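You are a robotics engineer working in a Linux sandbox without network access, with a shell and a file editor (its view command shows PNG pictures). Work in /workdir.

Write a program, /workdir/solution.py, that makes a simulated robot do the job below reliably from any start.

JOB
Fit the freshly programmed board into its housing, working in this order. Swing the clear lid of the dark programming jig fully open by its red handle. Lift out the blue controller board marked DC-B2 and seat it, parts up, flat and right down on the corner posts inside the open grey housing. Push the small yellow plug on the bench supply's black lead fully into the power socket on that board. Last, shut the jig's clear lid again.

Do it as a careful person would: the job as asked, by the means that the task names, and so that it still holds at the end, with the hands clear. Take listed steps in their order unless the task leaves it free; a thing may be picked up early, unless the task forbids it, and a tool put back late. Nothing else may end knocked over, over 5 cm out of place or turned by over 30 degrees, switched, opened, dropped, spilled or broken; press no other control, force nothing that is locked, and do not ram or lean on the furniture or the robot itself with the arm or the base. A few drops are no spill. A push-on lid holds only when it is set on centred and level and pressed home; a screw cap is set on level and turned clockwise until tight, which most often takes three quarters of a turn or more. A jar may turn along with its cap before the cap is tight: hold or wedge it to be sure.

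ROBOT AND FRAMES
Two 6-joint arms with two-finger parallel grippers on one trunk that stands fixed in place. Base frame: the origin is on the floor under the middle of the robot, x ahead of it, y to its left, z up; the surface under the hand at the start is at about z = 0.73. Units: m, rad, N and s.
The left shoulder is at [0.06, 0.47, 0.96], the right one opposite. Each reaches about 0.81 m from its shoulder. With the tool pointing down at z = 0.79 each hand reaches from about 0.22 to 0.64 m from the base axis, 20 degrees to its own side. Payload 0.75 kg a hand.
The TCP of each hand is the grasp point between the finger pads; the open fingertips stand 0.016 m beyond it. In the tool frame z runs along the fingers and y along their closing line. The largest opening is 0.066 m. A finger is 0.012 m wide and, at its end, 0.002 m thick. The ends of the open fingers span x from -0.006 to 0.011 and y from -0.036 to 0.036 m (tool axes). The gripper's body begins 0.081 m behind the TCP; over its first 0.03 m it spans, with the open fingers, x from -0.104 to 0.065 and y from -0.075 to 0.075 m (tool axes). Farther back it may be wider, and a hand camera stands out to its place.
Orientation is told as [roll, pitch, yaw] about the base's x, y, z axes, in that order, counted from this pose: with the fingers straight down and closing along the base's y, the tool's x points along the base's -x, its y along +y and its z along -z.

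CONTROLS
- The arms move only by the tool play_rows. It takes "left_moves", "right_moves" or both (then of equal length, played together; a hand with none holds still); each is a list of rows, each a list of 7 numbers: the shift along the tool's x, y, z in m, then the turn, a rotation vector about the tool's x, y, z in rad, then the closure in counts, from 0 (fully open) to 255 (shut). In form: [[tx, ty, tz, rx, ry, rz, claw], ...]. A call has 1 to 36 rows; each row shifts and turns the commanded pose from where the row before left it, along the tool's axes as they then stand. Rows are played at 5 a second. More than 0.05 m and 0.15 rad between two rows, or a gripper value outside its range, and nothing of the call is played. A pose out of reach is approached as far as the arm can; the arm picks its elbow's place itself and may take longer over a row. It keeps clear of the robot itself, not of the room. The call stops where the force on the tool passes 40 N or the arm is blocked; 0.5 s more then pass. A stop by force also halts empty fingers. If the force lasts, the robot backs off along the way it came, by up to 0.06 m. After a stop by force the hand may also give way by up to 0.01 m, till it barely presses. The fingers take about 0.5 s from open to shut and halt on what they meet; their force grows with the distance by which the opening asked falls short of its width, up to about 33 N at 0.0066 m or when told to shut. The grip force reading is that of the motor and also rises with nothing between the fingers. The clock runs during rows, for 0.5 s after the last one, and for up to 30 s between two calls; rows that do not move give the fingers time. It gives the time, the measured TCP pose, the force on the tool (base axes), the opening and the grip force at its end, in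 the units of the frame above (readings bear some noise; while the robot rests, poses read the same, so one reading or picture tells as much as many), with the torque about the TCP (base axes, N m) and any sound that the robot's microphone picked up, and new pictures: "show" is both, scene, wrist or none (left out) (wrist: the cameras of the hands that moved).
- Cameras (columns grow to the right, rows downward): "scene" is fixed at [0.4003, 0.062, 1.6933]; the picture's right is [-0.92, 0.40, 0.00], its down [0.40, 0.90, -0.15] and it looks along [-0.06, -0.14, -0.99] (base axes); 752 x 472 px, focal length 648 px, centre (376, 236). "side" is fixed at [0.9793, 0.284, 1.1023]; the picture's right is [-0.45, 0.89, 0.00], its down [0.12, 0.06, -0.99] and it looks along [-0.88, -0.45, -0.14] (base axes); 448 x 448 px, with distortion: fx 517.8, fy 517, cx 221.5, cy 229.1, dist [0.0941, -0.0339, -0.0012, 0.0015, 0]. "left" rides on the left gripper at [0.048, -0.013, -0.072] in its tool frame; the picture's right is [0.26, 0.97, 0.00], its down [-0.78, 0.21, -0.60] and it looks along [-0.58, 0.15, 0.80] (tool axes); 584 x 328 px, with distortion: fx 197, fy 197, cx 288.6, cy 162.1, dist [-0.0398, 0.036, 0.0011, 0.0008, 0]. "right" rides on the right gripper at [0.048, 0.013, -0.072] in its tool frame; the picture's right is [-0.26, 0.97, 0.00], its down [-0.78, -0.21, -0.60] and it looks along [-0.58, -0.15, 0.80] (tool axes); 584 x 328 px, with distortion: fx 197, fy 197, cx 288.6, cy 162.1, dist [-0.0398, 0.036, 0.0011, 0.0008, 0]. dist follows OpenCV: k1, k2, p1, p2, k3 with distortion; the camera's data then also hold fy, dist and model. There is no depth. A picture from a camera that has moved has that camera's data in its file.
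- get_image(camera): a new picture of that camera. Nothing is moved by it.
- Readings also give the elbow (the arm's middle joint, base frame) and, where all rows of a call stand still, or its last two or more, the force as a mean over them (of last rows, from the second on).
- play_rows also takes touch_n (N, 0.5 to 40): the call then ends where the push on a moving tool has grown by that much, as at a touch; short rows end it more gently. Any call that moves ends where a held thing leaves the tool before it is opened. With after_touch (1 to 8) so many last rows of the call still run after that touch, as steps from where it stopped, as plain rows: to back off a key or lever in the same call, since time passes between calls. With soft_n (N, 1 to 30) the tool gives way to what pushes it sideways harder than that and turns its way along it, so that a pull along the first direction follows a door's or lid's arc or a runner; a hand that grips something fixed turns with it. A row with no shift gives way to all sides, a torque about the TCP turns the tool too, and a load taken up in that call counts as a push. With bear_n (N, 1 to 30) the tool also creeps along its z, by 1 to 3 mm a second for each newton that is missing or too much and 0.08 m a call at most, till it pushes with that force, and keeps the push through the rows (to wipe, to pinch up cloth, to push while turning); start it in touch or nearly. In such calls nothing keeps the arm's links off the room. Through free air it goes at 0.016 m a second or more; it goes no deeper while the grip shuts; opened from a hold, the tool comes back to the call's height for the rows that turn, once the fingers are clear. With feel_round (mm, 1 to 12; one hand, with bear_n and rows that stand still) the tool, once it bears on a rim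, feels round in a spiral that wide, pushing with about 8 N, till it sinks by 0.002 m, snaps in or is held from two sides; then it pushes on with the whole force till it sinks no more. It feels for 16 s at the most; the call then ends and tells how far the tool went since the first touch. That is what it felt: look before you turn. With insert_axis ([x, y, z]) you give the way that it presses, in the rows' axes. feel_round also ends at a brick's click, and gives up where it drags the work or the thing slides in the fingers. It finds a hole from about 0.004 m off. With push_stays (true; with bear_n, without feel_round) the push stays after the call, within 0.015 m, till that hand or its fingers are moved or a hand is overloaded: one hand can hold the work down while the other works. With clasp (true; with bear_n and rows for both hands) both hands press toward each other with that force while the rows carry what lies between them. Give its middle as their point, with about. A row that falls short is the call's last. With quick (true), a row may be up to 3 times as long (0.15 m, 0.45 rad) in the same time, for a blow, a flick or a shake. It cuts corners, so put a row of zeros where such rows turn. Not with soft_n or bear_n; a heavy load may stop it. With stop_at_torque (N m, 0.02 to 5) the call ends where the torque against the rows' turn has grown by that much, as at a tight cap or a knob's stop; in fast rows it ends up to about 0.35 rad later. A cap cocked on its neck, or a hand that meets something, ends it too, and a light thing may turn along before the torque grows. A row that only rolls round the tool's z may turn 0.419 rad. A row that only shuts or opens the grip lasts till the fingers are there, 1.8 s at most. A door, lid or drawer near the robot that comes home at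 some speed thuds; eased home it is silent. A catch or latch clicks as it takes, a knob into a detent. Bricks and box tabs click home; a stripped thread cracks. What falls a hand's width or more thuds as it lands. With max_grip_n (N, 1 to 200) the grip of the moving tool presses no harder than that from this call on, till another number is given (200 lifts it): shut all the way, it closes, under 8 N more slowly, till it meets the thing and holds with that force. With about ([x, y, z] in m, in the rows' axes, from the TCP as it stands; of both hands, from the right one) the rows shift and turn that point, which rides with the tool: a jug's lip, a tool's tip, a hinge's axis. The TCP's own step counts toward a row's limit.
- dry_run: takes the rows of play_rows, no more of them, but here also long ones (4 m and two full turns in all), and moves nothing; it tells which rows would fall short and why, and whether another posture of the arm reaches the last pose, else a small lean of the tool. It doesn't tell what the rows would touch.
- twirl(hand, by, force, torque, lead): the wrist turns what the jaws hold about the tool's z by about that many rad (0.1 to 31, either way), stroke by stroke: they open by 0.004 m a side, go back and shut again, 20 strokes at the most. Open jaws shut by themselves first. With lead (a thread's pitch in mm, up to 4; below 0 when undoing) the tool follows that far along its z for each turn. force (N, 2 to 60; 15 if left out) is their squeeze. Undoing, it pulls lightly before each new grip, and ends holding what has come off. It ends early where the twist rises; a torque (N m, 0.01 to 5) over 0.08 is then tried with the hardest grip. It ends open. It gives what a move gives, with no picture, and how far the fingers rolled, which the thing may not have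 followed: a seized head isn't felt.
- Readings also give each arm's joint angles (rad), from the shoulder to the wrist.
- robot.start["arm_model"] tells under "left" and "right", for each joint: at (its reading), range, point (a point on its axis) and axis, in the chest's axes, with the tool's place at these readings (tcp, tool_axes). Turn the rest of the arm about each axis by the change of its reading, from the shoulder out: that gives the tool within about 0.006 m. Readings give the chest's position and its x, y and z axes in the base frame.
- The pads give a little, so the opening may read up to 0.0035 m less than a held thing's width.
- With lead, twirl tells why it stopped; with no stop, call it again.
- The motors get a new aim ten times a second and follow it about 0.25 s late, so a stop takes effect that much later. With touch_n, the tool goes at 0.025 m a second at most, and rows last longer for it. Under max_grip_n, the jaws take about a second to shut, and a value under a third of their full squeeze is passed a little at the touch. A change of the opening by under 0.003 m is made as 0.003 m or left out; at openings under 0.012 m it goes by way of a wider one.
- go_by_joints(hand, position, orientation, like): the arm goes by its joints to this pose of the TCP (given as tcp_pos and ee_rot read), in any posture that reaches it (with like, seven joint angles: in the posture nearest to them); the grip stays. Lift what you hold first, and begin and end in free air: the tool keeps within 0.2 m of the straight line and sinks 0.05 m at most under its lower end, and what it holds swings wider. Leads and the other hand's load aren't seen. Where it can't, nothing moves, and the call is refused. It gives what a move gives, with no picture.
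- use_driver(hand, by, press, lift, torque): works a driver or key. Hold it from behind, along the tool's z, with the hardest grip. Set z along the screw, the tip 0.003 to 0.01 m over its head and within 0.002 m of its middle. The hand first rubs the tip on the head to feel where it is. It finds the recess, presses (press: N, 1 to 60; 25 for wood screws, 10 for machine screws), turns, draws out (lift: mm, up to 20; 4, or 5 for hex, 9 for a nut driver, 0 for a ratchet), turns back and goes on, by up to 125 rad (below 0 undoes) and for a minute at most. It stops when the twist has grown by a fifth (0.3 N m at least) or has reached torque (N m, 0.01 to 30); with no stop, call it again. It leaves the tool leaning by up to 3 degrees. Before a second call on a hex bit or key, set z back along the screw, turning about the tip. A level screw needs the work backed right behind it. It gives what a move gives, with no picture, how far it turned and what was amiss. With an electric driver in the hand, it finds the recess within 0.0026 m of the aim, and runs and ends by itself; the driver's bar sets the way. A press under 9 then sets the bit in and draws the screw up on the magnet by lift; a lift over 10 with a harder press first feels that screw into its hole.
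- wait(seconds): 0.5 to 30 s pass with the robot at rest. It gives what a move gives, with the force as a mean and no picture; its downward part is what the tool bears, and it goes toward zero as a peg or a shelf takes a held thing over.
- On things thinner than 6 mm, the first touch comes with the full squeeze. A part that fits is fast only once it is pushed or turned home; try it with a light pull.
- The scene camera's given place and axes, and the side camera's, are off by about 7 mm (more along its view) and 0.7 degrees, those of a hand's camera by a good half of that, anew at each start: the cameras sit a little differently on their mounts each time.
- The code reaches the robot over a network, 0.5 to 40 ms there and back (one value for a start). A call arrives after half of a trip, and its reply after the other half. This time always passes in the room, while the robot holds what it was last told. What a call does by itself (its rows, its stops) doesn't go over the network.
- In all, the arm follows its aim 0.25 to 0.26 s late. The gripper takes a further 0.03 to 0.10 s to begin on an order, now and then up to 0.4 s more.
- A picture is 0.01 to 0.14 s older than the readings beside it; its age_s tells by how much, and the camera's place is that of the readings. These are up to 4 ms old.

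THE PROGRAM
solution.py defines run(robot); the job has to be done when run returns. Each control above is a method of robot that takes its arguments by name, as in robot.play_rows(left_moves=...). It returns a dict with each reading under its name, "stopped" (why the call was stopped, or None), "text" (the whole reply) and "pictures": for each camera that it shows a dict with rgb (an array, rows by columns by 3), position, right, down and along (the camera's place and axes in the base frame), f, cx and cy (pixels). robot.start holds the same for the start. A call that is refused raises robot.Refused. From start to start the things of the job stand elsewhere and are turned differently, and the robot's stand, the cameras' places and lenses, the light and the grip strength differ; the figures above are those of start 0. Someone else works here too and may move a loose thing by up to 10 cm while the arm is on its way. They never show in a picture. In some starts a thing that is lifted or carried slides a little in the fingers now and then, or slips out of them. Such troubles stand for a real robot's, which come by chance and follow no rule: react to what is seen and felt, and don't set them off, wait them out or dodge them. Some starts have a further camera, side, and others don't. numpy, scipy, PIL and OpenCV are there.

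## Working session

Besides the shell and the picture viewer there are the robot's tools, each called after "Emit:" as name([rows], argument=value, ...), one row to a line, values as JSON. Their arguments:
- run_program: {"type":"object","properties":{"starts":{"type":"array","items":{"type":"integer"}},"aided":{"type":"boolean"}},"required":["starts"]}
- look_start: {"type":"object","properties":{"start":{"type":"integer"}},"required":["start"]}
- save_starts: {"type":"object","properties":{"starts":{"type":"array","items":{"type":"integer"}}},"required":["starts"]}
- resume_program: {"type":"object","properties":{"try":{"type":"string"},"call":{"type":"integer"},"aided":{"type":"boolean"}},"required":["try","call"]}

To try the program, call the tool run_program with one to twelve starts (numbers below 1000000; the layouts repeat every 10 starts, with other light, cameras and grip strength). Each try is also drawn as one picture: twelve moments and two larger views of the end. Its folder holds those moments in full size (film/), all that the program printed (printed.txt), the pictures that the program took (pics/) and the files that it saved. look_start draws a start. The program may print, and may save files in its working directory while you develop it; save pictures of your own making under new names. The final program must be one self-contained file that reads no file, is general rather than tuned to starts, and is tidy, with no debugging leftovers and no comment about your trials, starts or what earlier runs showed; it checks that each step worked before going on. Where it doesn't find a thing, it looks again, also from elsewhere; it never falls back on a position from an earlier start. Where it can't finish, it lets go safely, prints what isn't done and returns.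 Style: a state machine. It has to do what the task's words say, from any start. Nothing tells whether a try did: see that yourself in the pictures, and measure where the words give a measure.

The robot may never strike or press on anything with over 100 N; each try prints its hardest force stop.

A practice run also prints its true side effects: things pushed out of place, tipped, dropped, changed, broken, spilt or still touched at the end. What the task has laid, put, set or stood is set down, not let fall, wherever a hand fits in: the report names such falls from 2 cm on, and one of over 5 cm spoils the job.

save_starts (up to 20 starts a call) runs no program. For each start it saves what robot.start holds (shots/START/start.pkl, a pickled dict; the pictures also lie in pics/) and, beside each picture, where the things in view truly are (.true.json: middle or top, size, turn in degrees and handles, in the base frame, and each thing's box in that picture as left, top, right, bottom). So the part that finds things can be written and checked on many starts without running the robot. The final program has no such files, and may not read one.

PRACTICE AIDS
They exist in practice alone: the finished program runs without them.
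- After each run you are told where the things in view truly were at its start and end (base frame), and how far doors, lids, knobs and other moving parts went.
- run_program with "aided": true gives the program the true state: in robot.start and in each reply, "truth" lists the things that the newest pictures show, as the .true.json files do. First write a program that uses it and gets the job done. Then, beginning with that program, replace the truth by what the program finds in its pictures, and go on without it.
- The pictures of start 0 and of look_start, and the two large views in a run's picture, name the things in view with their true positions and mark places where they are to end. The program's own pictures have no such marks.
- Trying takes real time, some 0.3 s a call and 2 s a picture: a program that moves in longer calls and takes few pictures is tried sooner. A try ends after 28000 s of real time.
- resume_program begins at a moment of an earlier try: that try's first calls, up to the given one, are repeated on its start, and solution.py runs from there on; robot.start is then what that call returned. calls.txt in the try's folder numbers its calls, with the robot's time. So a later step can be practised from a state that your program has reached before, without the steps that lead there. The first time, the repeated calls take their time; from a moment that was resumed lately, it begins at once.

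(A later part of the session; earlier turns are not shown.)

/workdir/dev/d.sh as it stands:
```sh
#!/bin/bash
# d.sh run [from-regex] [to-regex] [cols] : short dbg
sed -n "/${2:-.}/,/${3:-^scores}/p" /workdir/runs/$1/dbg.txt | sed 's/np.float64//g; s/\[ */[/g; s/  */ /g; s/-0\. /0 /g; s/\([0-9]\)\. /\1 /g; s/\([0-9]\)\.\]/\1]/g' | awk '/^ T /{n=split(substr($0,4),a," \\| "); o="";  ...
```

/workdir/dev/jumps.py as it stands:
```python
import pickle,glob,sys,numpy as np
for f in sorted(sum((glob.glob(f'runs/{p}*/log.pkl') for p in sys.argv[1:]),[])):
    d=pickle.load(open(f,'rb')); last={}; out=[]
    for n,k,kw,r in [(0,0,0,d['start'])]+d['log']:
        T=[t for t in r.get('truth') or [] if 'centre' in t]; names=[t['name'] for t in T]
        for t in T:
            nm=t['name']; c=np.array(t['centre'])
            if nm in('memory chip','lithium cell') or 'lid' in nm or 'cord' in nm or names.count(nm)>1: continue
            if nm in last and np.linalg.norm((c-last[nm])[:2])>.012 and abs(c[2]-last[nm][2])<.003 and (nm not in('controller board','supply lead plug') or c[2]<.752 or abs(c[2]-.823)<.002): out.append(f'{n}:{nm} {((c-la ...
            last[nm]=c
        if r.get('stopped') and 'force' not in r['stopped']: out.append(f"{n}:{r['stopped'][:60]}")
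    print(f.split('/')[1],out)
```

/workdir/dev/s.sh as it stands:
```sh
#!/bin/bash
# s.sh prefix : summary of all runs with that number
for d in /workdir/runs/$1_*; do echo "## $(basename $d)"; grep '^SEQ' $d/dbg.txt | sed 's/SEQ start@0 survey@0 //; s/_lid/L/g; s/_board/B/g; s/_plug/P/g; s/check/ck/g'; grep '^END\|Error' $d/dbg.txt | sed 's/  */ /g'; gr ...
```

Emit:
run_program(starts=[0,4,33,72,77,78], aided=true)

```text
start 0: the program ran to its end; ended at 355 s after 176 calls; force stops 0; side effects: none; picture: runs/028_start0/film.png
truly, at the start (base frame, m): programming jig lid middle [0.487, 0.036, 0.843], turned to -0.0 degrees (shut 0.0, open 95.0); controller board middle [0.484, 0.039, 0.823], turned -135.0 degrees; controller housing top [0.375, -0.12, 0.741], turned -135.0 degrees; supply lead plug middle [0.441, -0.17, 0.748], turned -67.0 degrees; programming jig power button middle [0.367, 0.039, 0.758], slid to -0.0 (shut 0.0, open 0.002); firmware dial middle [0.395, 0.078, 0.76], turned to 0.0 degrees (shut 0.0, open 90.0); controller housing middle [0.375, -0.12, 0.746], turned -135.0 degrees; jig test key middle [0.45, 0.121, 0.75], slid to -0.0 (shut 0.0, open 0.002); programming jig middle [0.491, 0.032, 0.788], turned -135.0 degrees; jig program key middle [0.477, 0.148, 0.75], slid to -0.0 (shut 0.0, open 0.002); housing cover middle [0.12, -0.262, 0.734], turned -135.0 degrees; memory chip middle [0.365, -0.314, 0.734], turned -138.0 degrees; memory chip middle [0.333, -0.346, 0.734], turned -135.0 degrees; memory chip middle [0.301, -0.378, 0.734], turned -132.0 degrees; programming jig cord middle [0.537, -0.094, 0.746]; programming jig plug middle [0.558, -0.163, 0.751], turned -135.0 degrees
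truly, at the end (base frame, m): programming jig lid middle [0.487, 0.026, 0.843], turned to -0.0 degrees (shut 0.0, open 95.0); controller board middle [0.377, -0.116, 0.747], turned -134.0 degrees; controller housing top [0.377, -0.117, 0.741], turned -135.0 degrees; supply lead plug middle [0.399, -0.096, 0.772], turned 158.0 degrees; memory chip middle [0.301, -0.378, 0.734], turned -132.0 degrees; memory chip middle [0.333, -0.346, 0.734], turned -135.0 degrees; memory chip middle [0.365, -0.314, 0.734], turned -138.0 degrees; terminal screwdriver middle [0.409, -0.381, 0.738], turned -140.0 degrees; chip erase key middle [0.448, -0.479, 0.762], slid to -0.0 (shut 0.0, open 0.002); lithium cell middle [0.219, -0.464, 0.739], turned -133.0 degrees; chip write key middle [0.473, -0.453, 0.762], slid to -0.0 (shut 0.0, open 0.002); lithium cell middle [0.183, -0.428, 0.739], turned -131.0 degrees; lithium cell middle [0.251, -0.496, 0.739], turned -135.0 degrees; chip socket lever middle [0.51, -0.547, 0.814], turned to 85.0 degrees (shut 0.0, open 85.0); charger start key middle [0.358, -0.568, 0.76], slid to -0.0 (shut 0.0, open 0.002); chip socket jaw middle [0.502, -0.516, 0.77], slid to 0.0034 (shut 0.0, open 0.003)
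truly, parts that move: programming jig lid turns from 0 (shut) to 95 (open) degrees: -0 at the start, -0 to 95 on the way, -0 at the end; programming jig power button slides from 0 (shut) to 2 (open) mm: -0 at the start, -0 to -0 on the way, -0 at the end; firmware dial turns from 0 (shut) to 90 (open) degrees: 0 at the start, 0 to 0 on the way, 0 at the end; jig test key slides from 0 (shut) to 2 (open) mm: -0 at the start, -0 to -0 on the way, -0 at the end; jig program key slides from 0 (shut) to 2 (open) mm: -0 at the start, -0 to -0 on the way, -0 at the end; chip erase key slides from 0 (shut) to 2 (open) mm: -0 at the start, -0 to -0 on the way, -0 at the end; chip write key slides from 0 (shut) to 2 (open) mm: -0 at the start, -0 to -0 on the way, -0 at the end; chip socket lever turns from 0 (shut) to 85 (open) degrees: 85 at the start, 85 to 85 on the way, 85 at the end

start 4: the program ran to its end; ended at 311 s after 153 calls; force stops 0; side effects: none; picture: runs/028_start4/film.png
truly, at the start (base frame, m): programming jig lid middle [0.487, 0.036, 0.843], turned to -0.0 degrees (shut 0.0, open 95.0); controller board middle [0.484, 0.039, 0.823], turned -135.0 degrees; controller housing top [0.375, -0.12, 0.741], turned -135.0 degrees; supply lead plug middle [0.433, -0.291, 0.748], turned -3.0 degrees; programming jig power button middle [0.367, 0.038, 0.758], slid to -0.0 (shut 0.0, open 0.002); jig spring pins middle [0.484, 0.039, 0.813], slid to 0.0012 (shut 0.0, open 0.001); firmware dial middle [0.396, 0.078, 0.76], turned to 0.0 degrees (shut 0.0, open 90.0); controller housing middle [0.375, -0.12, 0.746], turned -135.0 degrees; jig test key middle [0.45, 0.121, 0.75], slid to -0.0 (shut 0.0, open 0.002); programming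 jig middle [0.491, 0.032, 0.788], turned -135.0 degrees; memory chip middle [0.365, -0.314, 0.734], turned -138.0 degrees; memory chip middle [0.333, -0.346, 0.734], turned -135.0 degrees; memory chip middle [0.301, -0.378, 0.734], turned -132.0 degrees; housing cover middle [0.12, -0.262, 0.734], turned -135.0 degrees; programming jig plug middle [0.558, -0.163, 0.751], turned -135.0 degrees; terminal screwdriver middle [0.409, -0.381, 0.738], turned -140.0 degrees
truly, at the end (base frame, m): programming jig lid middle [0.487, 0.038, 0.843], turned to -0.0 degrees (shut 0.0, open 95.0); controller board middle [0.377, -0.117, 0.747], turned -135.0 degrees; controller housing top [0.376, -0.119, 0.741], turned -135.0 degrees; supply lead plug middle [0.4, -0.098, 0.772], turned -1.0 degrees; memory chip middle [0.301, -0.378, 0.734], turned -132.0 degrees; memory chip middle [0.333, -0.346, 0.734], turned -135.0 degrees; memory chip middle [0.365, -0.314, 0.734], turned -138.0 degrees; terminal screwdriver middle [0.409, -0.381, 0.738], turned -140.0 degrees; lithium cell middle [0.218, -0.464, 0.739], turned -133.0 degrees; lithium cell middle [0.183, -0.428, 0.739], turned -131.0 degrees; chip erase key middle [0.448, -0.479, 0.762], slid to -0.0 (shut 0.0, open 0.002); chip write key middle [0.473, -0.453, 0.762], slid to -0.0 (shut 0.0, open 0.002); lithium cell middle [0.25, -0.496, 0.739], turned -135.0 degrees; charger start key middle [0.358, -0.569, 0.76], slid to -0.0 (shut 0.0, open 0.002); chip socket lever middle [0.51, -0.547, 0.814], turned to 85.0 degrees (shut 0.0, open 85.0); housing cover middle [0.12, -0.262, 0.734], turned -135.0 degrees
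truly, parts that move: programming jig lid turns from 0 (shut) to 95 (open) degrees: -0 at the start, -0 to 95 on the way, -0 at the end; programming jig power button slides from 0 (shut) to 2 (open) mm: -0 at the start, -0 to -0 on the way, -0 at the end; jig spring pins slides from 0 (shut) to 1 (open) mm: 1.2 at the start, -0 to 1.2 on the way, -0 at the end; firmware dial turns from 0 (shut) to 90 (open) degrees: 0 at the start, 0 to 0 on the way, 0 at the end; jig test key slides from 0 (shut) to 2 (open) mm: -0 at the start, -0 to -0 on the way, -0 at the end; chip erase key slides from 0 (shut) to 2 (open) mm: -0 at the start, -0 to -0 on the way, -0 at the end; chip write key slides from 0 (shut) to 2 (open) mm: -0 at the start, -0 to -0 on the way, -0 at the end; charger start key slides from 0 (shut) to 2 (open) mm: -0 at the start, -0 to -0 on the way, -0 at the end

start 33: the program ran to its end; ended at 355 s after 171 calls; force stops 0; side effects: none; picture: runs/028_start33/film.png
truly, at the start (base frame, m): programming jig lid middle [0.452, 0.001, 0.843], turned to -0.0 degrees (shut 0.0, open 95.0); controller board middle [0.449, 0.004, 0.823], turned -135.0 degrees; controller housing top [0.339, -0.156, 0.741], turned -135.0 degrees; supply lead plug middle [0.44, -0.271, 0.748], turned -122.0 degrees; controller housing middle [0.339, -0.156, 0.746], turned -135.0 degrees; firmware dial middle [0.36, 0.043, 0.76], turned to 0.0 degrees (shut 0.0, open 90.0); programming jig power button middle [0.332, 0.003, 0.758], slid to -0.0 (shut 0.0, open 0.002); programming jig plug middle [0.523, -0.198, 0.751], turned -135.0 degrees; memory chip middle [0.33, -0.349, 0.734], turned -138.0 degrees; memory chip middle [0.298, -0.381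, 0.734], turned -135.0 degrees; programming jig cord middle [0.501, -0.129, 0.746]; terminal screwdriver middle [0.373, -0.416, 0.738], turned -140.0 degrees; jig test key middle [0.415, 0.086, 0.75], slid to -0.0 (shut 0.0, open 0.002); programming jig middle [0.456, -0.004, 0.788], turned -135.0 degrees; jig program key middle [0.442, 0.113, 0.75], slid to -0.0 (shut 0.0, open 0.002); memory chip middle [0.266, -0.413, 0.734], turned -132.0 degrees
truly, at the end (base frame, m): programming jig lid middle [0.451, 0.001, 0.843], turned to -0.0 degrees (shut 0.0, open 95.0); controller board middle [0.34, -0.152, 0.747], turned -133.0 degrees; controller housing top [0.34, -0.152, 0.741], turned -135.0 degrees; supply lead plug middle [0.362, -0.132, 0.772], turned -166.0 degrees; memory chip middle [0.298, -0.381, 0.734], turned -135.0 degrees; memory chip middle [0.33, -0.349, 0.734], turned -138.0 degrees; memory chip middle [0.266, -0.413, 0.734], turned -132.0 degrees; terminal screwdriver middle [0.373, -0.416, 0.738], turned -140.0 degrees; chip write key middle [0.438, -0.489, 0.762], slid to -0.0 (shut 0.0, open 0.002); chip erase key middle [0.412, -0.514, 0.762], slid to -0.0 (shut 0.0, open 0.002); chip socket lever middle [0.475, -0.583, 0.814], turned to 85.0 degrees (shut 0.0, open 85.0); chip socket jaw middle [0.467, -0.552, 0.77], slid to 0.0034 (shut 0.0, open 0.003); lithium cell middle [0.215, -0.531, 0.739], turned -135.0 degrees; charger start key middle [0.322, -0.604, 0.76], slid to -0.0 (shut 0.0, open 0.002); chip programmer middle [0.46, -0.551, 0.75], turned -135.0 degrees; controller housing middle [0.34, -0.152, 0.746], turned -135.0 degrees
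truly, parts that move: programming jig lid turns from 0 (shut) to 95 (open) degrees: -0 at the start, -0 to 95 on the way, -0 at the end; firmware dial turns from 0 (shut) to 90 (open) degrees: 0 at the start, 0 to 0 on the way, 0 at the end; programming jig power button slides from 0 (shut) to 2 (open) mm: -0 at the start, -0 to -0 on the way, -0 at the end; jig test key slides from 0 (shut) to 2 (open) mm: -0 at the start, -0 to -0 on the way, -0 at the end; jig program key slides from 0 (shut) to 2 (open) mm: -0 at the start, -0 to -0 on the way, -0 at the end; chip write key slides from 0 (shut) to 2 (open) mm: -0 at the start, -0 to -0 on the way, -0 at the end; chip erase key slides from 0 (shut) to 2 (open) mm: -0 at the start, -0 to -0 on the way, -0 at the end; chip socket lever turns from 0 (shut) to 85 (open) degrees: 85 at the start, 85 to 85 on the way, 85 at the end

start 72: the program ran to its end; ended at 427 s after 209 calls; force stops 0; side effects: none; picture: runs/028_start72/film.png
truly, at the start (base frame, m): programming jig lid middle [0.522, 0.072, 0.843], turned to -0.0 degrees (shut 0.0, open 95.0); controller board middle [0.52, 0.074, 0.823], turned -135.0 degrees; controller housing top [0.41, -0.085, 0.741], turned -135.0 degrees; supply lead plug middle [0.542, -0.17, 0.748], turned -1.0 degrees; controller housing middle [0.41, -0.085, 0.746], turned -135.0 degrees; housing cover middle [0.156, -0.226, 0.734], turned -135.0 degrees; programming jig power button middle [0.403, 0.074, 0.758], slid to -0.0 (shut 0.0, open 0.002); firmware dial middle [0.431, 0.114, 0.76], turned to 0.0 degrees (shut 0.0, open 90.0); memory chip middle [0.4, -0.279, 0.734], turned -138.0 degrees; memory chip middle [0.368, -0.31, 0.734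], turned -135.0 degrees; memory chip middle [0.337, -0.342, 0.734], turned -132.0 degrees; jig test key middle [0.485, 0.157, 0.75], slid to -0.0 (shut 0.0, open 0.002); programming jig middle [0.527, 0.067, 0.788], turned -135.0 degrees
truly, at the end (base frame, m): programming jig lid middle [0.522, 0.074, 0.843], turned to -0.0 degrees (shut 0.0, open 95.0); controller board middle [0.412, -0.081, 0.747], turned -134.0 degrees; controller housing top [0.412, -0.082, 0.741], turned -135.0 degrees; supply lead plug middle [0.435, -0.061, 0.772], turned -47.0 degrees; memory chip middle [0.337, -0.342, 0.734], turned -132.0 degrees; memory chip middle [0.368, -0.31, 0.734], turned -135.0 degrees; lithium cell middle [0.254, -0.428, 0.739], turned -133.0 degrees; lithium cell middle [0.219, -0.393, 0.739], turned -131.0 degrees; lithium cell middle [0.286, -0.46, 0.739], turned -135.0 degrees; memory chip middle [0.4, -0.279, 0.734], turned -138.0 degrees; chip erase key middle [0.483, -0.443, 0.762], slid to -0.0 (shut 0.0, open 0.002); charger start key middle [0.393, -0.533, 0.76], slid to -0.0 (shut 0.0, open 0.002); chip write key middle [0.508, -0.418, 0.762], slid to -0.0 (shut 0.0, open 0.002); terminal screwdriver middle [0.444, -0.345, 0.738], turned -140.0 degrees; charger storage key middle [0.358, -0.568, 0.76], slid to -0.0 (shut 0.0, open 0.002); chip socket lever middle [0.546, -0.512, 0.814], turned to 85.0 degrees (shut 0.0, open 85.0)
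truly, parts that move: programming jig lid turns from 0 (shut) to 95 (open) degrees: -0 at the start, -0 to 95 on the way, -0 at the end; programming jig power button slides from 0 (shut) to 2 (open) mm: -0 at the start, -0 to -0 on the way, -0 at the end; firmware dial turns from 0 (shut) to 90 (open) degrees: 0 at the start, 0 to 0 on the way, 0 at the end; jig test key slides from 0 (shut) to 2 (open) mm: -0 at the start, -0 to -0 on the way, -0 at the end; jig program key slides from 0 (shut) to 2 (open) mm: -0 at the start, -0 to -0 on the way, -0 at the end; chip erase key slides from 0 (shut) to 2 (open) mm: -0 at the start, -0 to -0 on the way, -0 at the end; charger start key slides from 0 (shut) to 2 (open) mm: -0 at the start, -0 to -0 on the way, -0 at the end; chip write key slides from 0 (shut) to 2 (open) mm: -0 at the start, -0 to -0 on the way, -0 at the end

start 77: the program ran to its end; ended at 360 s after 174 calls; force stops 0; side effects: none; picture: runs/028_start77/film.png
truly, at the start (base frame, m): programming jig lid middle [0.522, 0.072, 0.843], turned to -0.0 degrees (shut 0.0, open 95.0); controller board middle [0.52, 0.074, 0.823], turned -135.0 degrees; controller housing top [0.41, -0.085, 0.741], turned -135.0 degrees; supply lead plug middle [0.548, -0.312, 0.748], turned -66.0 degrees; controller housing middle [0.41, -0.085, 0.746], turned -135.0 degrees; housing cover middle [0.156, -0.226, 0.734], turned -135.0 degrees; memory chip middle [0.4, -0.279, 0.734], turned -138.0 degrees; memory chip middle [0.368, -0.31, 0.734], turned -135.0 degrees; firmware dial middle [0.431, 0.114, 0.76], turned to 0.0 degrees (shut 0.0, open 90.0); memory chip middle [0.337, -0.342, 0.734], turned -132.0 degrees
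truly, at the end (base frame, m): programming jig lid middle [0.537, 0.071, 0.843], turned to -0.0 degrees (shut 0.0, open 95.0); controller board middle [0.41, -0.079, 0.747], turned -134.0 degrees; controller housing top [0.409, -0.081, 0.741], turned -134.0 degrees; supply lead plug middle [0.433, -0.059, 0.772], turned -32.0 degrees; memory chip middle [0.337, -0.342, 0.734], turned -132.0 degrees; memory chip middle [0.368, -0.31, 0.734], turned -135.0 degrees; lithium cell middle [0.254, -0.428, 0.739], turned -133.0 degrees; lithium cell middle [0.219, -0.393, 0.739], turned -131.0 degrees; lithium cell middle [0.286, -0.46, 0.739], turned -135.0 degrees; memory chip middle [0.4, -0.279, 0.734], turned -138.0 degrees; chip erase key middle [0.483, -0.443, 0.762], slid to -0.0 (shut 0.0, open 0.002); terminal screwdriver middle [0.444, -0.345, 0.738], turned -140.0 degrees; charger start key middle [0.393, -0.533, 0.76], slid to -0.0 (shut 0.0, open 0.002); chip write key middle [0.508, -0.418, 0.762], slid to -0.0 (shut 0.0, open 0.002); housing cover middle [0.156, -0.226, 0.734], turned -135.0 degrees; charger storage key middle [0.358, -0.568, 0.76], slid to -0.0 (shut 0.0, open 0.002)
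truly, parts that move: programming jig lid turns from 0 (shut) to 95 (open) degrees: -0 at the start, -0 to 95 on the way, -0 at the end; firmware dial turns from 0 (shut) to 90 (open) degrees: 0 at the start, 0 to 0 on the way, 0 at the end; jig test key slides from 0 (shut) to 2 (open) mm: -0 at the start, -0 to -0 on the way, -0 at the end; jig program key slides from 0 (shut) to 2 (open) mm: -0 at the start, -0 to -0 on the way, -0 at the end; chip erase key slides from 0 (shut) to 2 (open) mm: -0 at the start, -0 to -0 on the way, -0 at the end; charger start key slides from 0 (shut) to 2 (open) mm: -0 at the start, -0 to -0 on the way, -0 at the end; chip write key slides from 0 (shut) to 2 (open) mm: -0 at the start, -0 to -0 on the way, -0 at the end; charger storage key slides from 0 (shut) to 2 (open) mm: -0 at the start, -0 to -0 on the way, -0 at the end

start 78: the program ran to its end; ended at 330 s after 160 calls; force stops 0; side effects: none; picture: runs/028_start78/film.png
truly, at the start (base frame, m): programming jig lid middle [0.487, 0.036, 0.843], turned to -0.0 degrees (shut 0.0, open 95.0); controller board middle [0.484, 0.039, 0.823], turned -135.0 degrees; controller housing top [0.375, -0.12, 0.741], turned -135.0 degrees; supply lead plug middle [0.417, -0.246, 0.748], turned -105.0 degrees; programming jig power button middle [0.367, 0.038, 0.758], slid to -0.0 (shut 0.0, open 0.002); firmware dial middle [0.396, 0.078, 0.76], turned to 0.0 degrees (shut 0.0, open 90.0); jig test key middle [0.45, 0.121, 0.75], slid to -0.0 (shut 0.0, open 0.002); programming jig middle [0.491, 0.032, 0.788], turned -135.0 degrees; controller housing middle [0.375, -0.12, 0.746], turned -135.0 degrees; jig program key middle [0.477, 0.148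, 0.75], slid to -0.0 (shut 0.0, open 0.002); housing cover middle [0.12, -0.262, 0.734], turned -135.0 degrees; memory chip middle [0.365, -0.314, 0.734], turned -138.0 degrees
truly, at the end (base frame, m): programming jig lid middle [0.485, 0.037, 0.843], turned to -0.0 degrees (shut 0.0, open 95.0); controller board middle [0.379, -0.116, 0.747], turned -137.0 degrees; controller housing top [0.378, -0.117, 0.741], turned -136.0 degrees; supply lead plug middle [0.403, -0.097, 0.772], turned -100.0 degrees; memory chip middle [0.333, -0.346, 0.734], turned -135.0 degrees; memory chip middle [0.301, -0.378, 0.734], turned -132.0 degrees; memory chip middle [0.365, -0.314, 0.734], turned -138.0 degrees; terminal screwdriver middle [0.409, -0.381, 0.738], turned -140.0 degrees; lithium cell middle [0.218, -0.464, 0.739], turned -133.0 degrees; chip erase key middle [0.448, -0.479, 0.762], slid to -0.0 (shut 0.0, open 0.002); lithium cell middle [0.183, -0.428, 0.739], turned -131.0 degrees; chip write key middle [0.473, -0.453, 0.762], slid to -0.0 (shut 0.0, open 0.002); lithium cell middle [0.25, -0.496, 0.739], turned -135.0 degrees; chip socket lever middle [0.51, -0.547, 0.814], turned to 85.0 degrees (shut 0.0, open 85.0); charger start key middle [0.358, -0.569, 0.76], slid to -0.0 (shut 0.0, open 0.002); housing cover middle [0.12, -0.262, 0.734], turned -135.0 degrees
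truly, parts that move: programming jig lid turns from 0 (shut) to 95 (open) degrees: -0 at the start, -0 to 95 on the way, -0 at the end; programming jig power button slides from 0 (shut) to 2 (open) mm: -0 at the start, -0 to -0 on the way, -0 at the end; firmware dial turns from 0 (shut) to 90 (open) degrees: 0 at the start, 0 to 0 on the way, 0 at the end; jig test key slides from 0 (shut) to 2 (open) mm: -0 at the start, -0 to -0 on the way, -0 at the end; jig program key slides from 0 (shut) to 2 (open) mm: -0 at the start, -0 to -0 on the way, -0 at the end; chip erase key slides from 0 (shut) to 2 (open) mm: -0 at the start, -0 to -0 on the way, -0 at the end; chip write key slides from 0 (shut) to 2 (open) mm: -0 at the start, -0 to -0 on the way, -0 at the end; charger start key slides from 0 (shut) to 2 (open) mm: -0 at the start, -0 to -0 on the way, -0 at the end
```

```bash
cd /workdir; dev/s.sh 028; python3 dev/jumps.py 028 | cut -c1-200
```

```text
## 028_start0
openL@4 ck_open@44 takeB@50 seatB@64 ckB@83 findP@88 takeP@90 aimP@107 feel_socket@117 aimP@118 feel_socket@126 aimP@127 feel_socket@135 pushP@135 ckP@142 shutL@147 ck_shut@172 finish@175
END board [-0.7 -0.7 1. ] t 0 plug [-0.3 0.1 25. ] t 0 done 4 852s
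138 'snap';169 'click';

## 028_start33
openL@4 ck_open@42 takeB@48 seatB@65 ckB@91 findP@96 takeP@98 aimP@117 feel_socket@130 pushP@130 ckP@139 shutL@144 ck_shut@167 finish@170
END board [ 0. -0. 1.] t 0 plug [-0.4 -0.4 25. ] t 0 done 4 809s
135 'snap';164 'click';

## 028_start4
openL@4 ck_open@38 takeB@44 seatB@60 ckB@85 findP@90 takeP@92 aimP@109 feel_socket@118 pushP@118 ckP@122 shutL@127 ck_shut@149 finish@152
END board [-2.1 -0.7 1. ] t 0 plug [-0.3 -0.8 25. ] t 0 done 4 696s
118 'snap';146 'click';

## 028_start72
openL@4 ck_open@39 takeB@45 seatB@61 findB@64 takeB@69 seatB@81 ckB@109 findP@114 takeP@116 aimP@133 feel_socket@147 aimP@148 feel_socket@160 aimP@161 feel_socket@172 pushP@172 ckP@180 shutL@185 ck_shut@205 finish@208
END board [-0.7 -0.7 1. ] t 0 plug [ 0.4 -0.7 25. ] t 0 done 4 895s
61 (left hand): the held thing left the tool;176 'snap';201 'click';

## 028_start77
openL@4 ck_open@41 takeB@47 seatB@61 ckB@86 findP@91 takeP@93 aimP@109 feel_socket@120 aimP@121 feel_socket@139 pushP@139 ckP@144 shutL@149 ck_shut@170 finish@173
END board [-2.1 -0.7 1. ] t 0 plug [ 0.4 -0.7 25. ] t 0 done 4 867s
140 'snap';167 'click';

## 028_start78
openL@4 ck_open@41 takeB@47 seatB@62 ckB@86 findP@91 takeP@93 aimP@113 feel_socket@122 pushP@122 ckP@127 shutL@132 ck_shut@156 finish@159
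END board [-1.4 -0. 1. ] t 0 plug [ 0.5 -0.5 25. ] t 0 done 4 751s
123 'snap';153 'click';

028_start0 ['108:supply lead [-35.  30.   0.]', '128:programming jig power button [  1. -24.   0.]', '128:jig spring pins [  1. -13.   0.]', '128:programming jig [  1. -12.   0.]', '128:firmware dial 
028_start33 []
028_start4 ['110:supply lead [-28.  64.   1.]']
028_start72 ['61:stopped in row 9 (left hand): the held thing left the tool; ', '134:supply lead [-63.  52.   2.]']
028_start77 ['110:supply lead [-61.  68.   1.]', '122:jig spring pins [13.  0.  2.]', '122:programming jig [13.  0.  2.]']
028_start78 ['114:supply lead [-18.  49.   1.]']
```

```bash
cd /workdir; dev/d.sh 028_start0 '== aim_plug' '== check_plug' | grep 'choice\|==\|jig\|F\[\|plugerr' ; dev/d.sh 028_start77 '== aim_plug' '== check_plug' | grep -v agree | head -50;  dev/d.sh 028_start72 '== aim_plug' '== check_plug' | grep 'choice\|==\|jig\|F\[\|plugerr'; dev/d.sh 028_start72 '== take_board' '== take_board 69' | head -40
```

```text
== aim_plug 107 lid 94
 choice [70] 0.00 0.0s
 T | brd 375,-119,747 y-135 t0 | hou 375,-120,746 y-135 t0 | jig 491,34,788 y-136 t0 | lid 95.0 | plg 398,-104,805 y-114 t2
 plugerr [1.6 -0.2 -3.8] foot [-2.9 -4.1 29.6] tilt 4/2 held [0.1 -0.1 0.1]
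 plugerr [2.5 -1.2 -2.8] foot [0.2 0 14.7] tilt 0/3 held [0.7 -0.4 0.1]
 plugerr [1.7 -1.1 -3.6] foot [0.5 0.3 8 ] tilt 3/4 held [0.1 0 0 ]
117 r at [403.4 -108.2 777.4] miss [0.2 0.3 -2.3] 0.3 F[0 0 -0.5] read [-2.9 -3.8 8.3] w12.2 s0.486
== feel_socket 117 lid 94
== aim_plug 118 lid 94
 choice [70] 0.00 0.0s
 plugerr [-1.6 -0.7 0.4] foot [-0.6 -1.4 35.8] tilt 1/1 held [-0.2 -0.3 0 ]
 plugerr [-0.4 -0.6 0.7] foot [0.8 -0.3 15.2] tilt 1/2 held [0 -0.6 0 ]
 plugerr [-1.4 -0.5 0.1] foot [0.4 1.6 8.6] tilt 2/1 held [-0.3 -0.2 0 ]
126 r at [405.8 -104.1 777.2] miss [-1.3 -1.8 -6.1] 0.7 F[0 0 -0.5] read [2.8 2.2 12.4] w12.2 s0.493
== feel_socket 126 lid 94
== aim_plug 127 lid 94
 choice [-20] 0.00 0.0s
 T | brd 376,-117,747 y-135 t0 | hou 375,-119,746 y-135 t0 | jig 492,22,788 y-130 t0 | plg 397,-99,806 y157 t3
 plugerr [-2.1 -1.7 1.3] foot [-4.7 0.2 35.7] tilt 3/3 held [0 -0.2 0 ]
 plugerr [-1.2 -1.9 1.7] foot [0.3 -0.5 15.2] tilt 0/2 held [0.1 -0.3 0 ]
 plugerr [-1 -1.4 2.6] foot [1 -0.6 9.1] tilt 1/2 held [0.2 -0.2 0 ]
135 r at [408.5 -110.7 779.1] miss [-1.3 -1.5 -8.2] 0.5 F[0 0 -0.5] read [-3.5 -3.7 14.1] w12.2 s0.507
== feel_socket 135 lid 94
== push_plug 135 lid 94
136 r at [408.7 -110.4 779 ] miss [-0.2 -0.3 -0.9] 0.2 F[0.3 0.3 -4 ] read [3.6 4.7 14.3] w12.2 s0.507
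137 r at [408.6 -110.5 779 ] miss [-0.1 -0.2 -0.9] 0.1 F[0.3 0.3 -6 ] read [-5.2 -5.9 15.5] w12.2 s0.507
138 r at [408.5 -110.6 778.1] miss [0 -0.1 0 ] 0.2 F[0.4 0.3 -8 ] read [-6.2 -6.4 18 ] w12.2 s0.507
== check_plug 142 lid 94
== aim_plug 109 lid 95
 choice [-10] 0.00 0.0s
110 r at [432.9 -82.6 817.4] miss [-2.7 1.1 -2.2] 0.8 w12.2 
111 r at [430.9 -81.6 816.1] miss [-0.7 0.1 -0.9] 0.3 w12.2 
 T | brd 409,-82,747 y-135 t0 | hou 410,-84,746 y-135 t0 | jig 527,68,788 y-135 t0 | lid 95.0 | plg 427,-94,807 y-82 t1
 plugerr [1.2 -1.9 -2.1] foot [-26.3 -20.9 33.3] tilt 2/1 held [0 -0.5 0 ]
113 r at [435.7 -48.3 795.2] miss [-1.5 0.8 0 ] 0.4 w12.2 
 T | plg 432,-60,789 y-83 t1
 plugerr [-0.6 -1.9 -0.8] foot [0.2 0.5 16.7] tilt 1/1 held [-0.2 -0.4 0 ]
115 r at [434.5 -46.9 787.1] miss [-0.1 -0.7 1.1] 0.5 w12.2 
116 r at [434.5 -48 788.2] miss [-0.1 0.4 0 ] 0.5 w12.2 
 T | plg 432,-61,780 y-83 t1
 plugerr [0 -1.7 -0.8] foot [-0.6 -0.7 7.8] tilt 1/1 held [-0.2 -0.7 0 ]
118 r at [434 -47.7 787.9] miss [0.4 0.3 -1.8] 0.3 w12.2 
119 r at [434.1 -47.2 785.9] miss [0.3 -0.2 0.2] 0.1 w12.2 
120 r at [435.4 -46 779.9] miss [-1 -1.4 -4.8] 0.5 F[0 0 -0.5] read [-1.2 -2.6 9.8] w12.2 s0.535
== feel_socket 120 lid 95
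121 r at [435.2 -46.3 796.5] miss [0.2 0.3 3.4] 0.2 w12.2 
== aim_plug 121 lid 95
 choice [40] 0.02 0.0s
122 r at [435 -51.3 805.7] miss [-0.6 5.8 8 ] 1.9 w12.2 
123 r at [433.4 -46.7 810.8] miss [1 1.2 2.9] 0.5 w12.2 
 T | brd 411,-80,747 y-134 t0 | hou 410,-81,746 y-134 t0 | jig 540,68,790 y-129 t1 | lid 65.6 | plg 432,-62,803 y-33 t2
 plugerr [0 -0.3 0.4] foot [-3 -0.6 31.9] tilt 2/2 held [0.2 -0.1 0.1]
125 r at [435.8 -41 803.8] miss [-1.7 -4.5 -10.1] 1.2 w12.2 
126 r at [434.5 -41.7 802.1] miss [-0.4 -3.8 -8.4] 1.5 w12.2 
127 r at [431.9 -40.3 799.4] miss [2.2 -5.2 -5.7] 1.6 w12.2 
128 r at [431.6 -40.2 798.7] miss [2.5 -5.3 -5 ] 2.0 w12.2 
 T | jig 540,68,791 y-129 t1 | lid 57.9 | plg 431,-55,791 y-30 t1
 plugerr [0.6 -0.4 0.3] foot [2.7 4.7 19.8] tilt 1/1 held [0.1 0.1 0 ]
130 r at [432.7 -42.9 789.3] miss [1.6 -2.6 -2.6] 1.1 w12.2 
131 r at [436 -50 780.3] miss [-1.7 4.5 6.4] 1.1 w12.2 
132 r at [434.1 -46.7 784.1] miss [0.2 1.2 2.6] 0.4 w12.2 
133 r at [433.3 -46.7 785.3] miss [1 1.2 1.4] 0.6 w12.2 
 T | jig 542,67,788 y-128 t0 | lid 56.8 | plg 432,-61,778 y-32 t0
 plugerr [1.2 -0.9 -0.6] foot [-1.1 -1.1 5.9] tilt 1/0 held [0.3 -0.2 0.1]
135 r at [435.4 -45.8 785.4] miss [-1.5 0.3 -0.7] 0.2 w12.2 
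136 r at [433.7 -46.3 780.9] miss [0.2 0.8 3.8] 0.4 w12.2 
137 r at [434.3 -45.7 785.4] miss [-0.4 0.2 -0.7] 0.2 w12.2 
138 r at [433.3 -46.2 781.7] miss [0.6 0.7 3 ] 0.5 w12.2 
139 r at [434.2 -44.6 779.2] miss [-0.3 -0.9 -5.5] 0.3 F[0 0 -0.5] read [-4.7 -2.6 10 ] w12.2 s0.509
== feel_socket 139 lid 95
== push_plug 139 lid 95
 ! 140 play_rows None [('heard', 'snap')]
140 r at [434.1 -44.9 777.9] miss [0.1 0.3 0.3] 0.2 F[0.3 0.3 -4 ] read [-2.1 -3.4 12 ] w12.2 s0.509
143 r grip (0.026,) w26.3 0.0
144 r at [426.8 -51.4 852.4] miss [-1.5 -1.7 -4.8] 0.7 w26.3 
== check_plug 144 lid 95
== aim_plug 133 lid 95
 choice [50] 0.00 0.0s
 T | brd 409,-83,747 y-135 t0 | hou 410,-84,746 y-135 t0 | jig 527,69,788 y-136 t0 | lid 51.8 | plg 431,-68,805 y-4 t1
 plugerr [1.3 -0.1 -1.1] foot [-3.3 -3.2 32.4] tilt 2/1 held [-0.1 -0.2 0 ]
 plugerr [0.8 0 -1.2] foot [-1.2 0.6 14.3] tilt 1/1 held [-0.5 0 0.1]
 plugerr [1.1 -0.1 0.2] foot [-0.2 0.4 8.7] tilt 2/2 held [-1.1 -0.1 0 ]
147 r at [424.8 -59 781 ] miss [3.3 -2.4 -5.5] 1.6 F[0 0 -0.5] read [-19.3 -15.4 11.7] w12.2 s0.512
== feel_socket 147 lid 95
== aim_plug 148 lid 95
 choice [50] 0.00 0.0s
 plugerr [-0.2 -1.3 0.8] foot [1.6 -1.4 36.2] tilt 2/1 held [-0.2 0.1 -0.1]
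 plugerr [-0.1 -0.6 0.9] foot [0.5 -0.9 14.4] tilt 2/1 held [-0.6 0.2 0 ]
 plugerr [-0.1 -0.2 1.3] foot [0.4 0.1 7.8] tilt 0/1 held [-0.4 0.2 0 ]
160 r at [430.5 -60.1 783.2] miss [-1.6 -0.8 -8.4] 0.7 F[0 0 -0.5] read [-2.6 -4.4 12.2] w12.2 s0.514
== feel_socket 160 lid 95
== aim_plug 161 lid 95
 choice [-10] 0.01 0.0s
 plugerr [-1.8 0.5 0.8] foot [-3.8 2.5 34.3] tilt 3/2 held [-0.7 0 -0.1]
 plugerr [-1.8 -0.4 0.6] foot [-0.2 -0.9 15.1] tilt 0/0 held [-1.2 0.1 -0.1]
 plugerr [-1.6 0 1.2] foot [0.3 0.2 8.7] tilt 1/0 held [-0.8 0 -0.1]
172 r at [429.6 -64.1 783.8] miss [0 0 -6.8] 0.2 F[0 0 -0.5] read [-9.8 -10.6 8.2] w12.2 s0.544
== feel_socket 172 lid 95
== push_plug 172 lid 95
173 r at [429.9 -63.8 783.5] miss [-0.3 -0.3 -0.7] 0.3 F[0.3 0.3 -4 ] read [-3.3 -5.8 11.1] w12.2 s0.544
174 r at [429.7 -63.7 783.4] miss [-0.1 -0.4 -0.6] 0.4 F[0.3 0.3 -6 ] read [7.8 8.3 16 ] w12.2 s0.544
175 r at [429.4 -63.7 783.4] miss [0.2 -0.4 -0.6] 0.6 F[0.3 0.2 -8 ] read [-7.3 -9.1 17 ] w12.2 s0.544
176 r at [429.4 -64.1 782.6] miss [0.2 0 0.2] 0.7 F[0.6 0.2 -10 ] read [-4.7 -6.3 17.7] w12.2 s0.544
== check_plug 180 lid 95
== take_board 45 lid 95
 choice ['left', -90, 27, 0] 0.13 0.0s
46 l at [514.4 115 905.9] miss [0.1 4.3 5 ] 0.8 w65.6 
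 T | brd 520,76,824 y-136 t0 | hou 410,-85,746 y-135 t0 | jig 527,69,788 y-136 t0 | lid 95.0 | plg 542,-170,748 y-1 t0
 agree l [511.9 79.2 730 ] y44.6 t0.0 twist [2.2 -1.1 1.7] shift [-8.8 1.3 -4.2]
49 l grip (0.025,) w25.8 0.1
50 l at [530.4 100.6 869 ] miss [2 0.1 5.3] 0.6 w25.8 
51 l at [534.3 100.7 875.7] miss [-1.9 0 -1.4] 0.5 w25.8 
52 l grip (0.025,) w25.8 0.1
53 l at [530.5 102.1 852.6] miss [3.2 0.2 1 ] 0.6 w25.8 
54 l at [534.1 101.8 853.6] miss [-0.4 0.5 0 ] 0.2 w25.8 
55 l grip (0.025,) w25.8 0.1
56 l at [532.8 100.3 839.4] miss [0.3 1.9 0.4] 0.2 w25.8 
57 l at [533.8 102.2 839.5] miss [-0.7 0 0.3] 0.1 w25.8 
58 l grip (0.025,) w25.8 0.0
59 l at [532.5 102.6 839.8] miss [-0.1 -0.8 0 ] 0.1 w25.8 
60 l grip (0,) w12.9 32.6
 ! 61 play_rows stopped in row 9 (left hand): the held thing left the tool; the commanded pose is now the measured one []
61 l at [531.6 102.3 869.1] miss [0.9 0.5 1.1] 0.5 w0.0 
== seat_board 61 lid 95
63 l grip (0.026,) w25.8 0.1
64 l at [511.4 119.2 937.3] miss [0 0.8 -5.7] 1.3 w25.8 
== find_board 64 lid 95
65 l at [305.3 361.8 1074.6] miss [4.7 -1.8 -4.6] 2.5 w25.8 
 T | brd 519,80,828 y-138 t5
== take_board 69 lid 95
```

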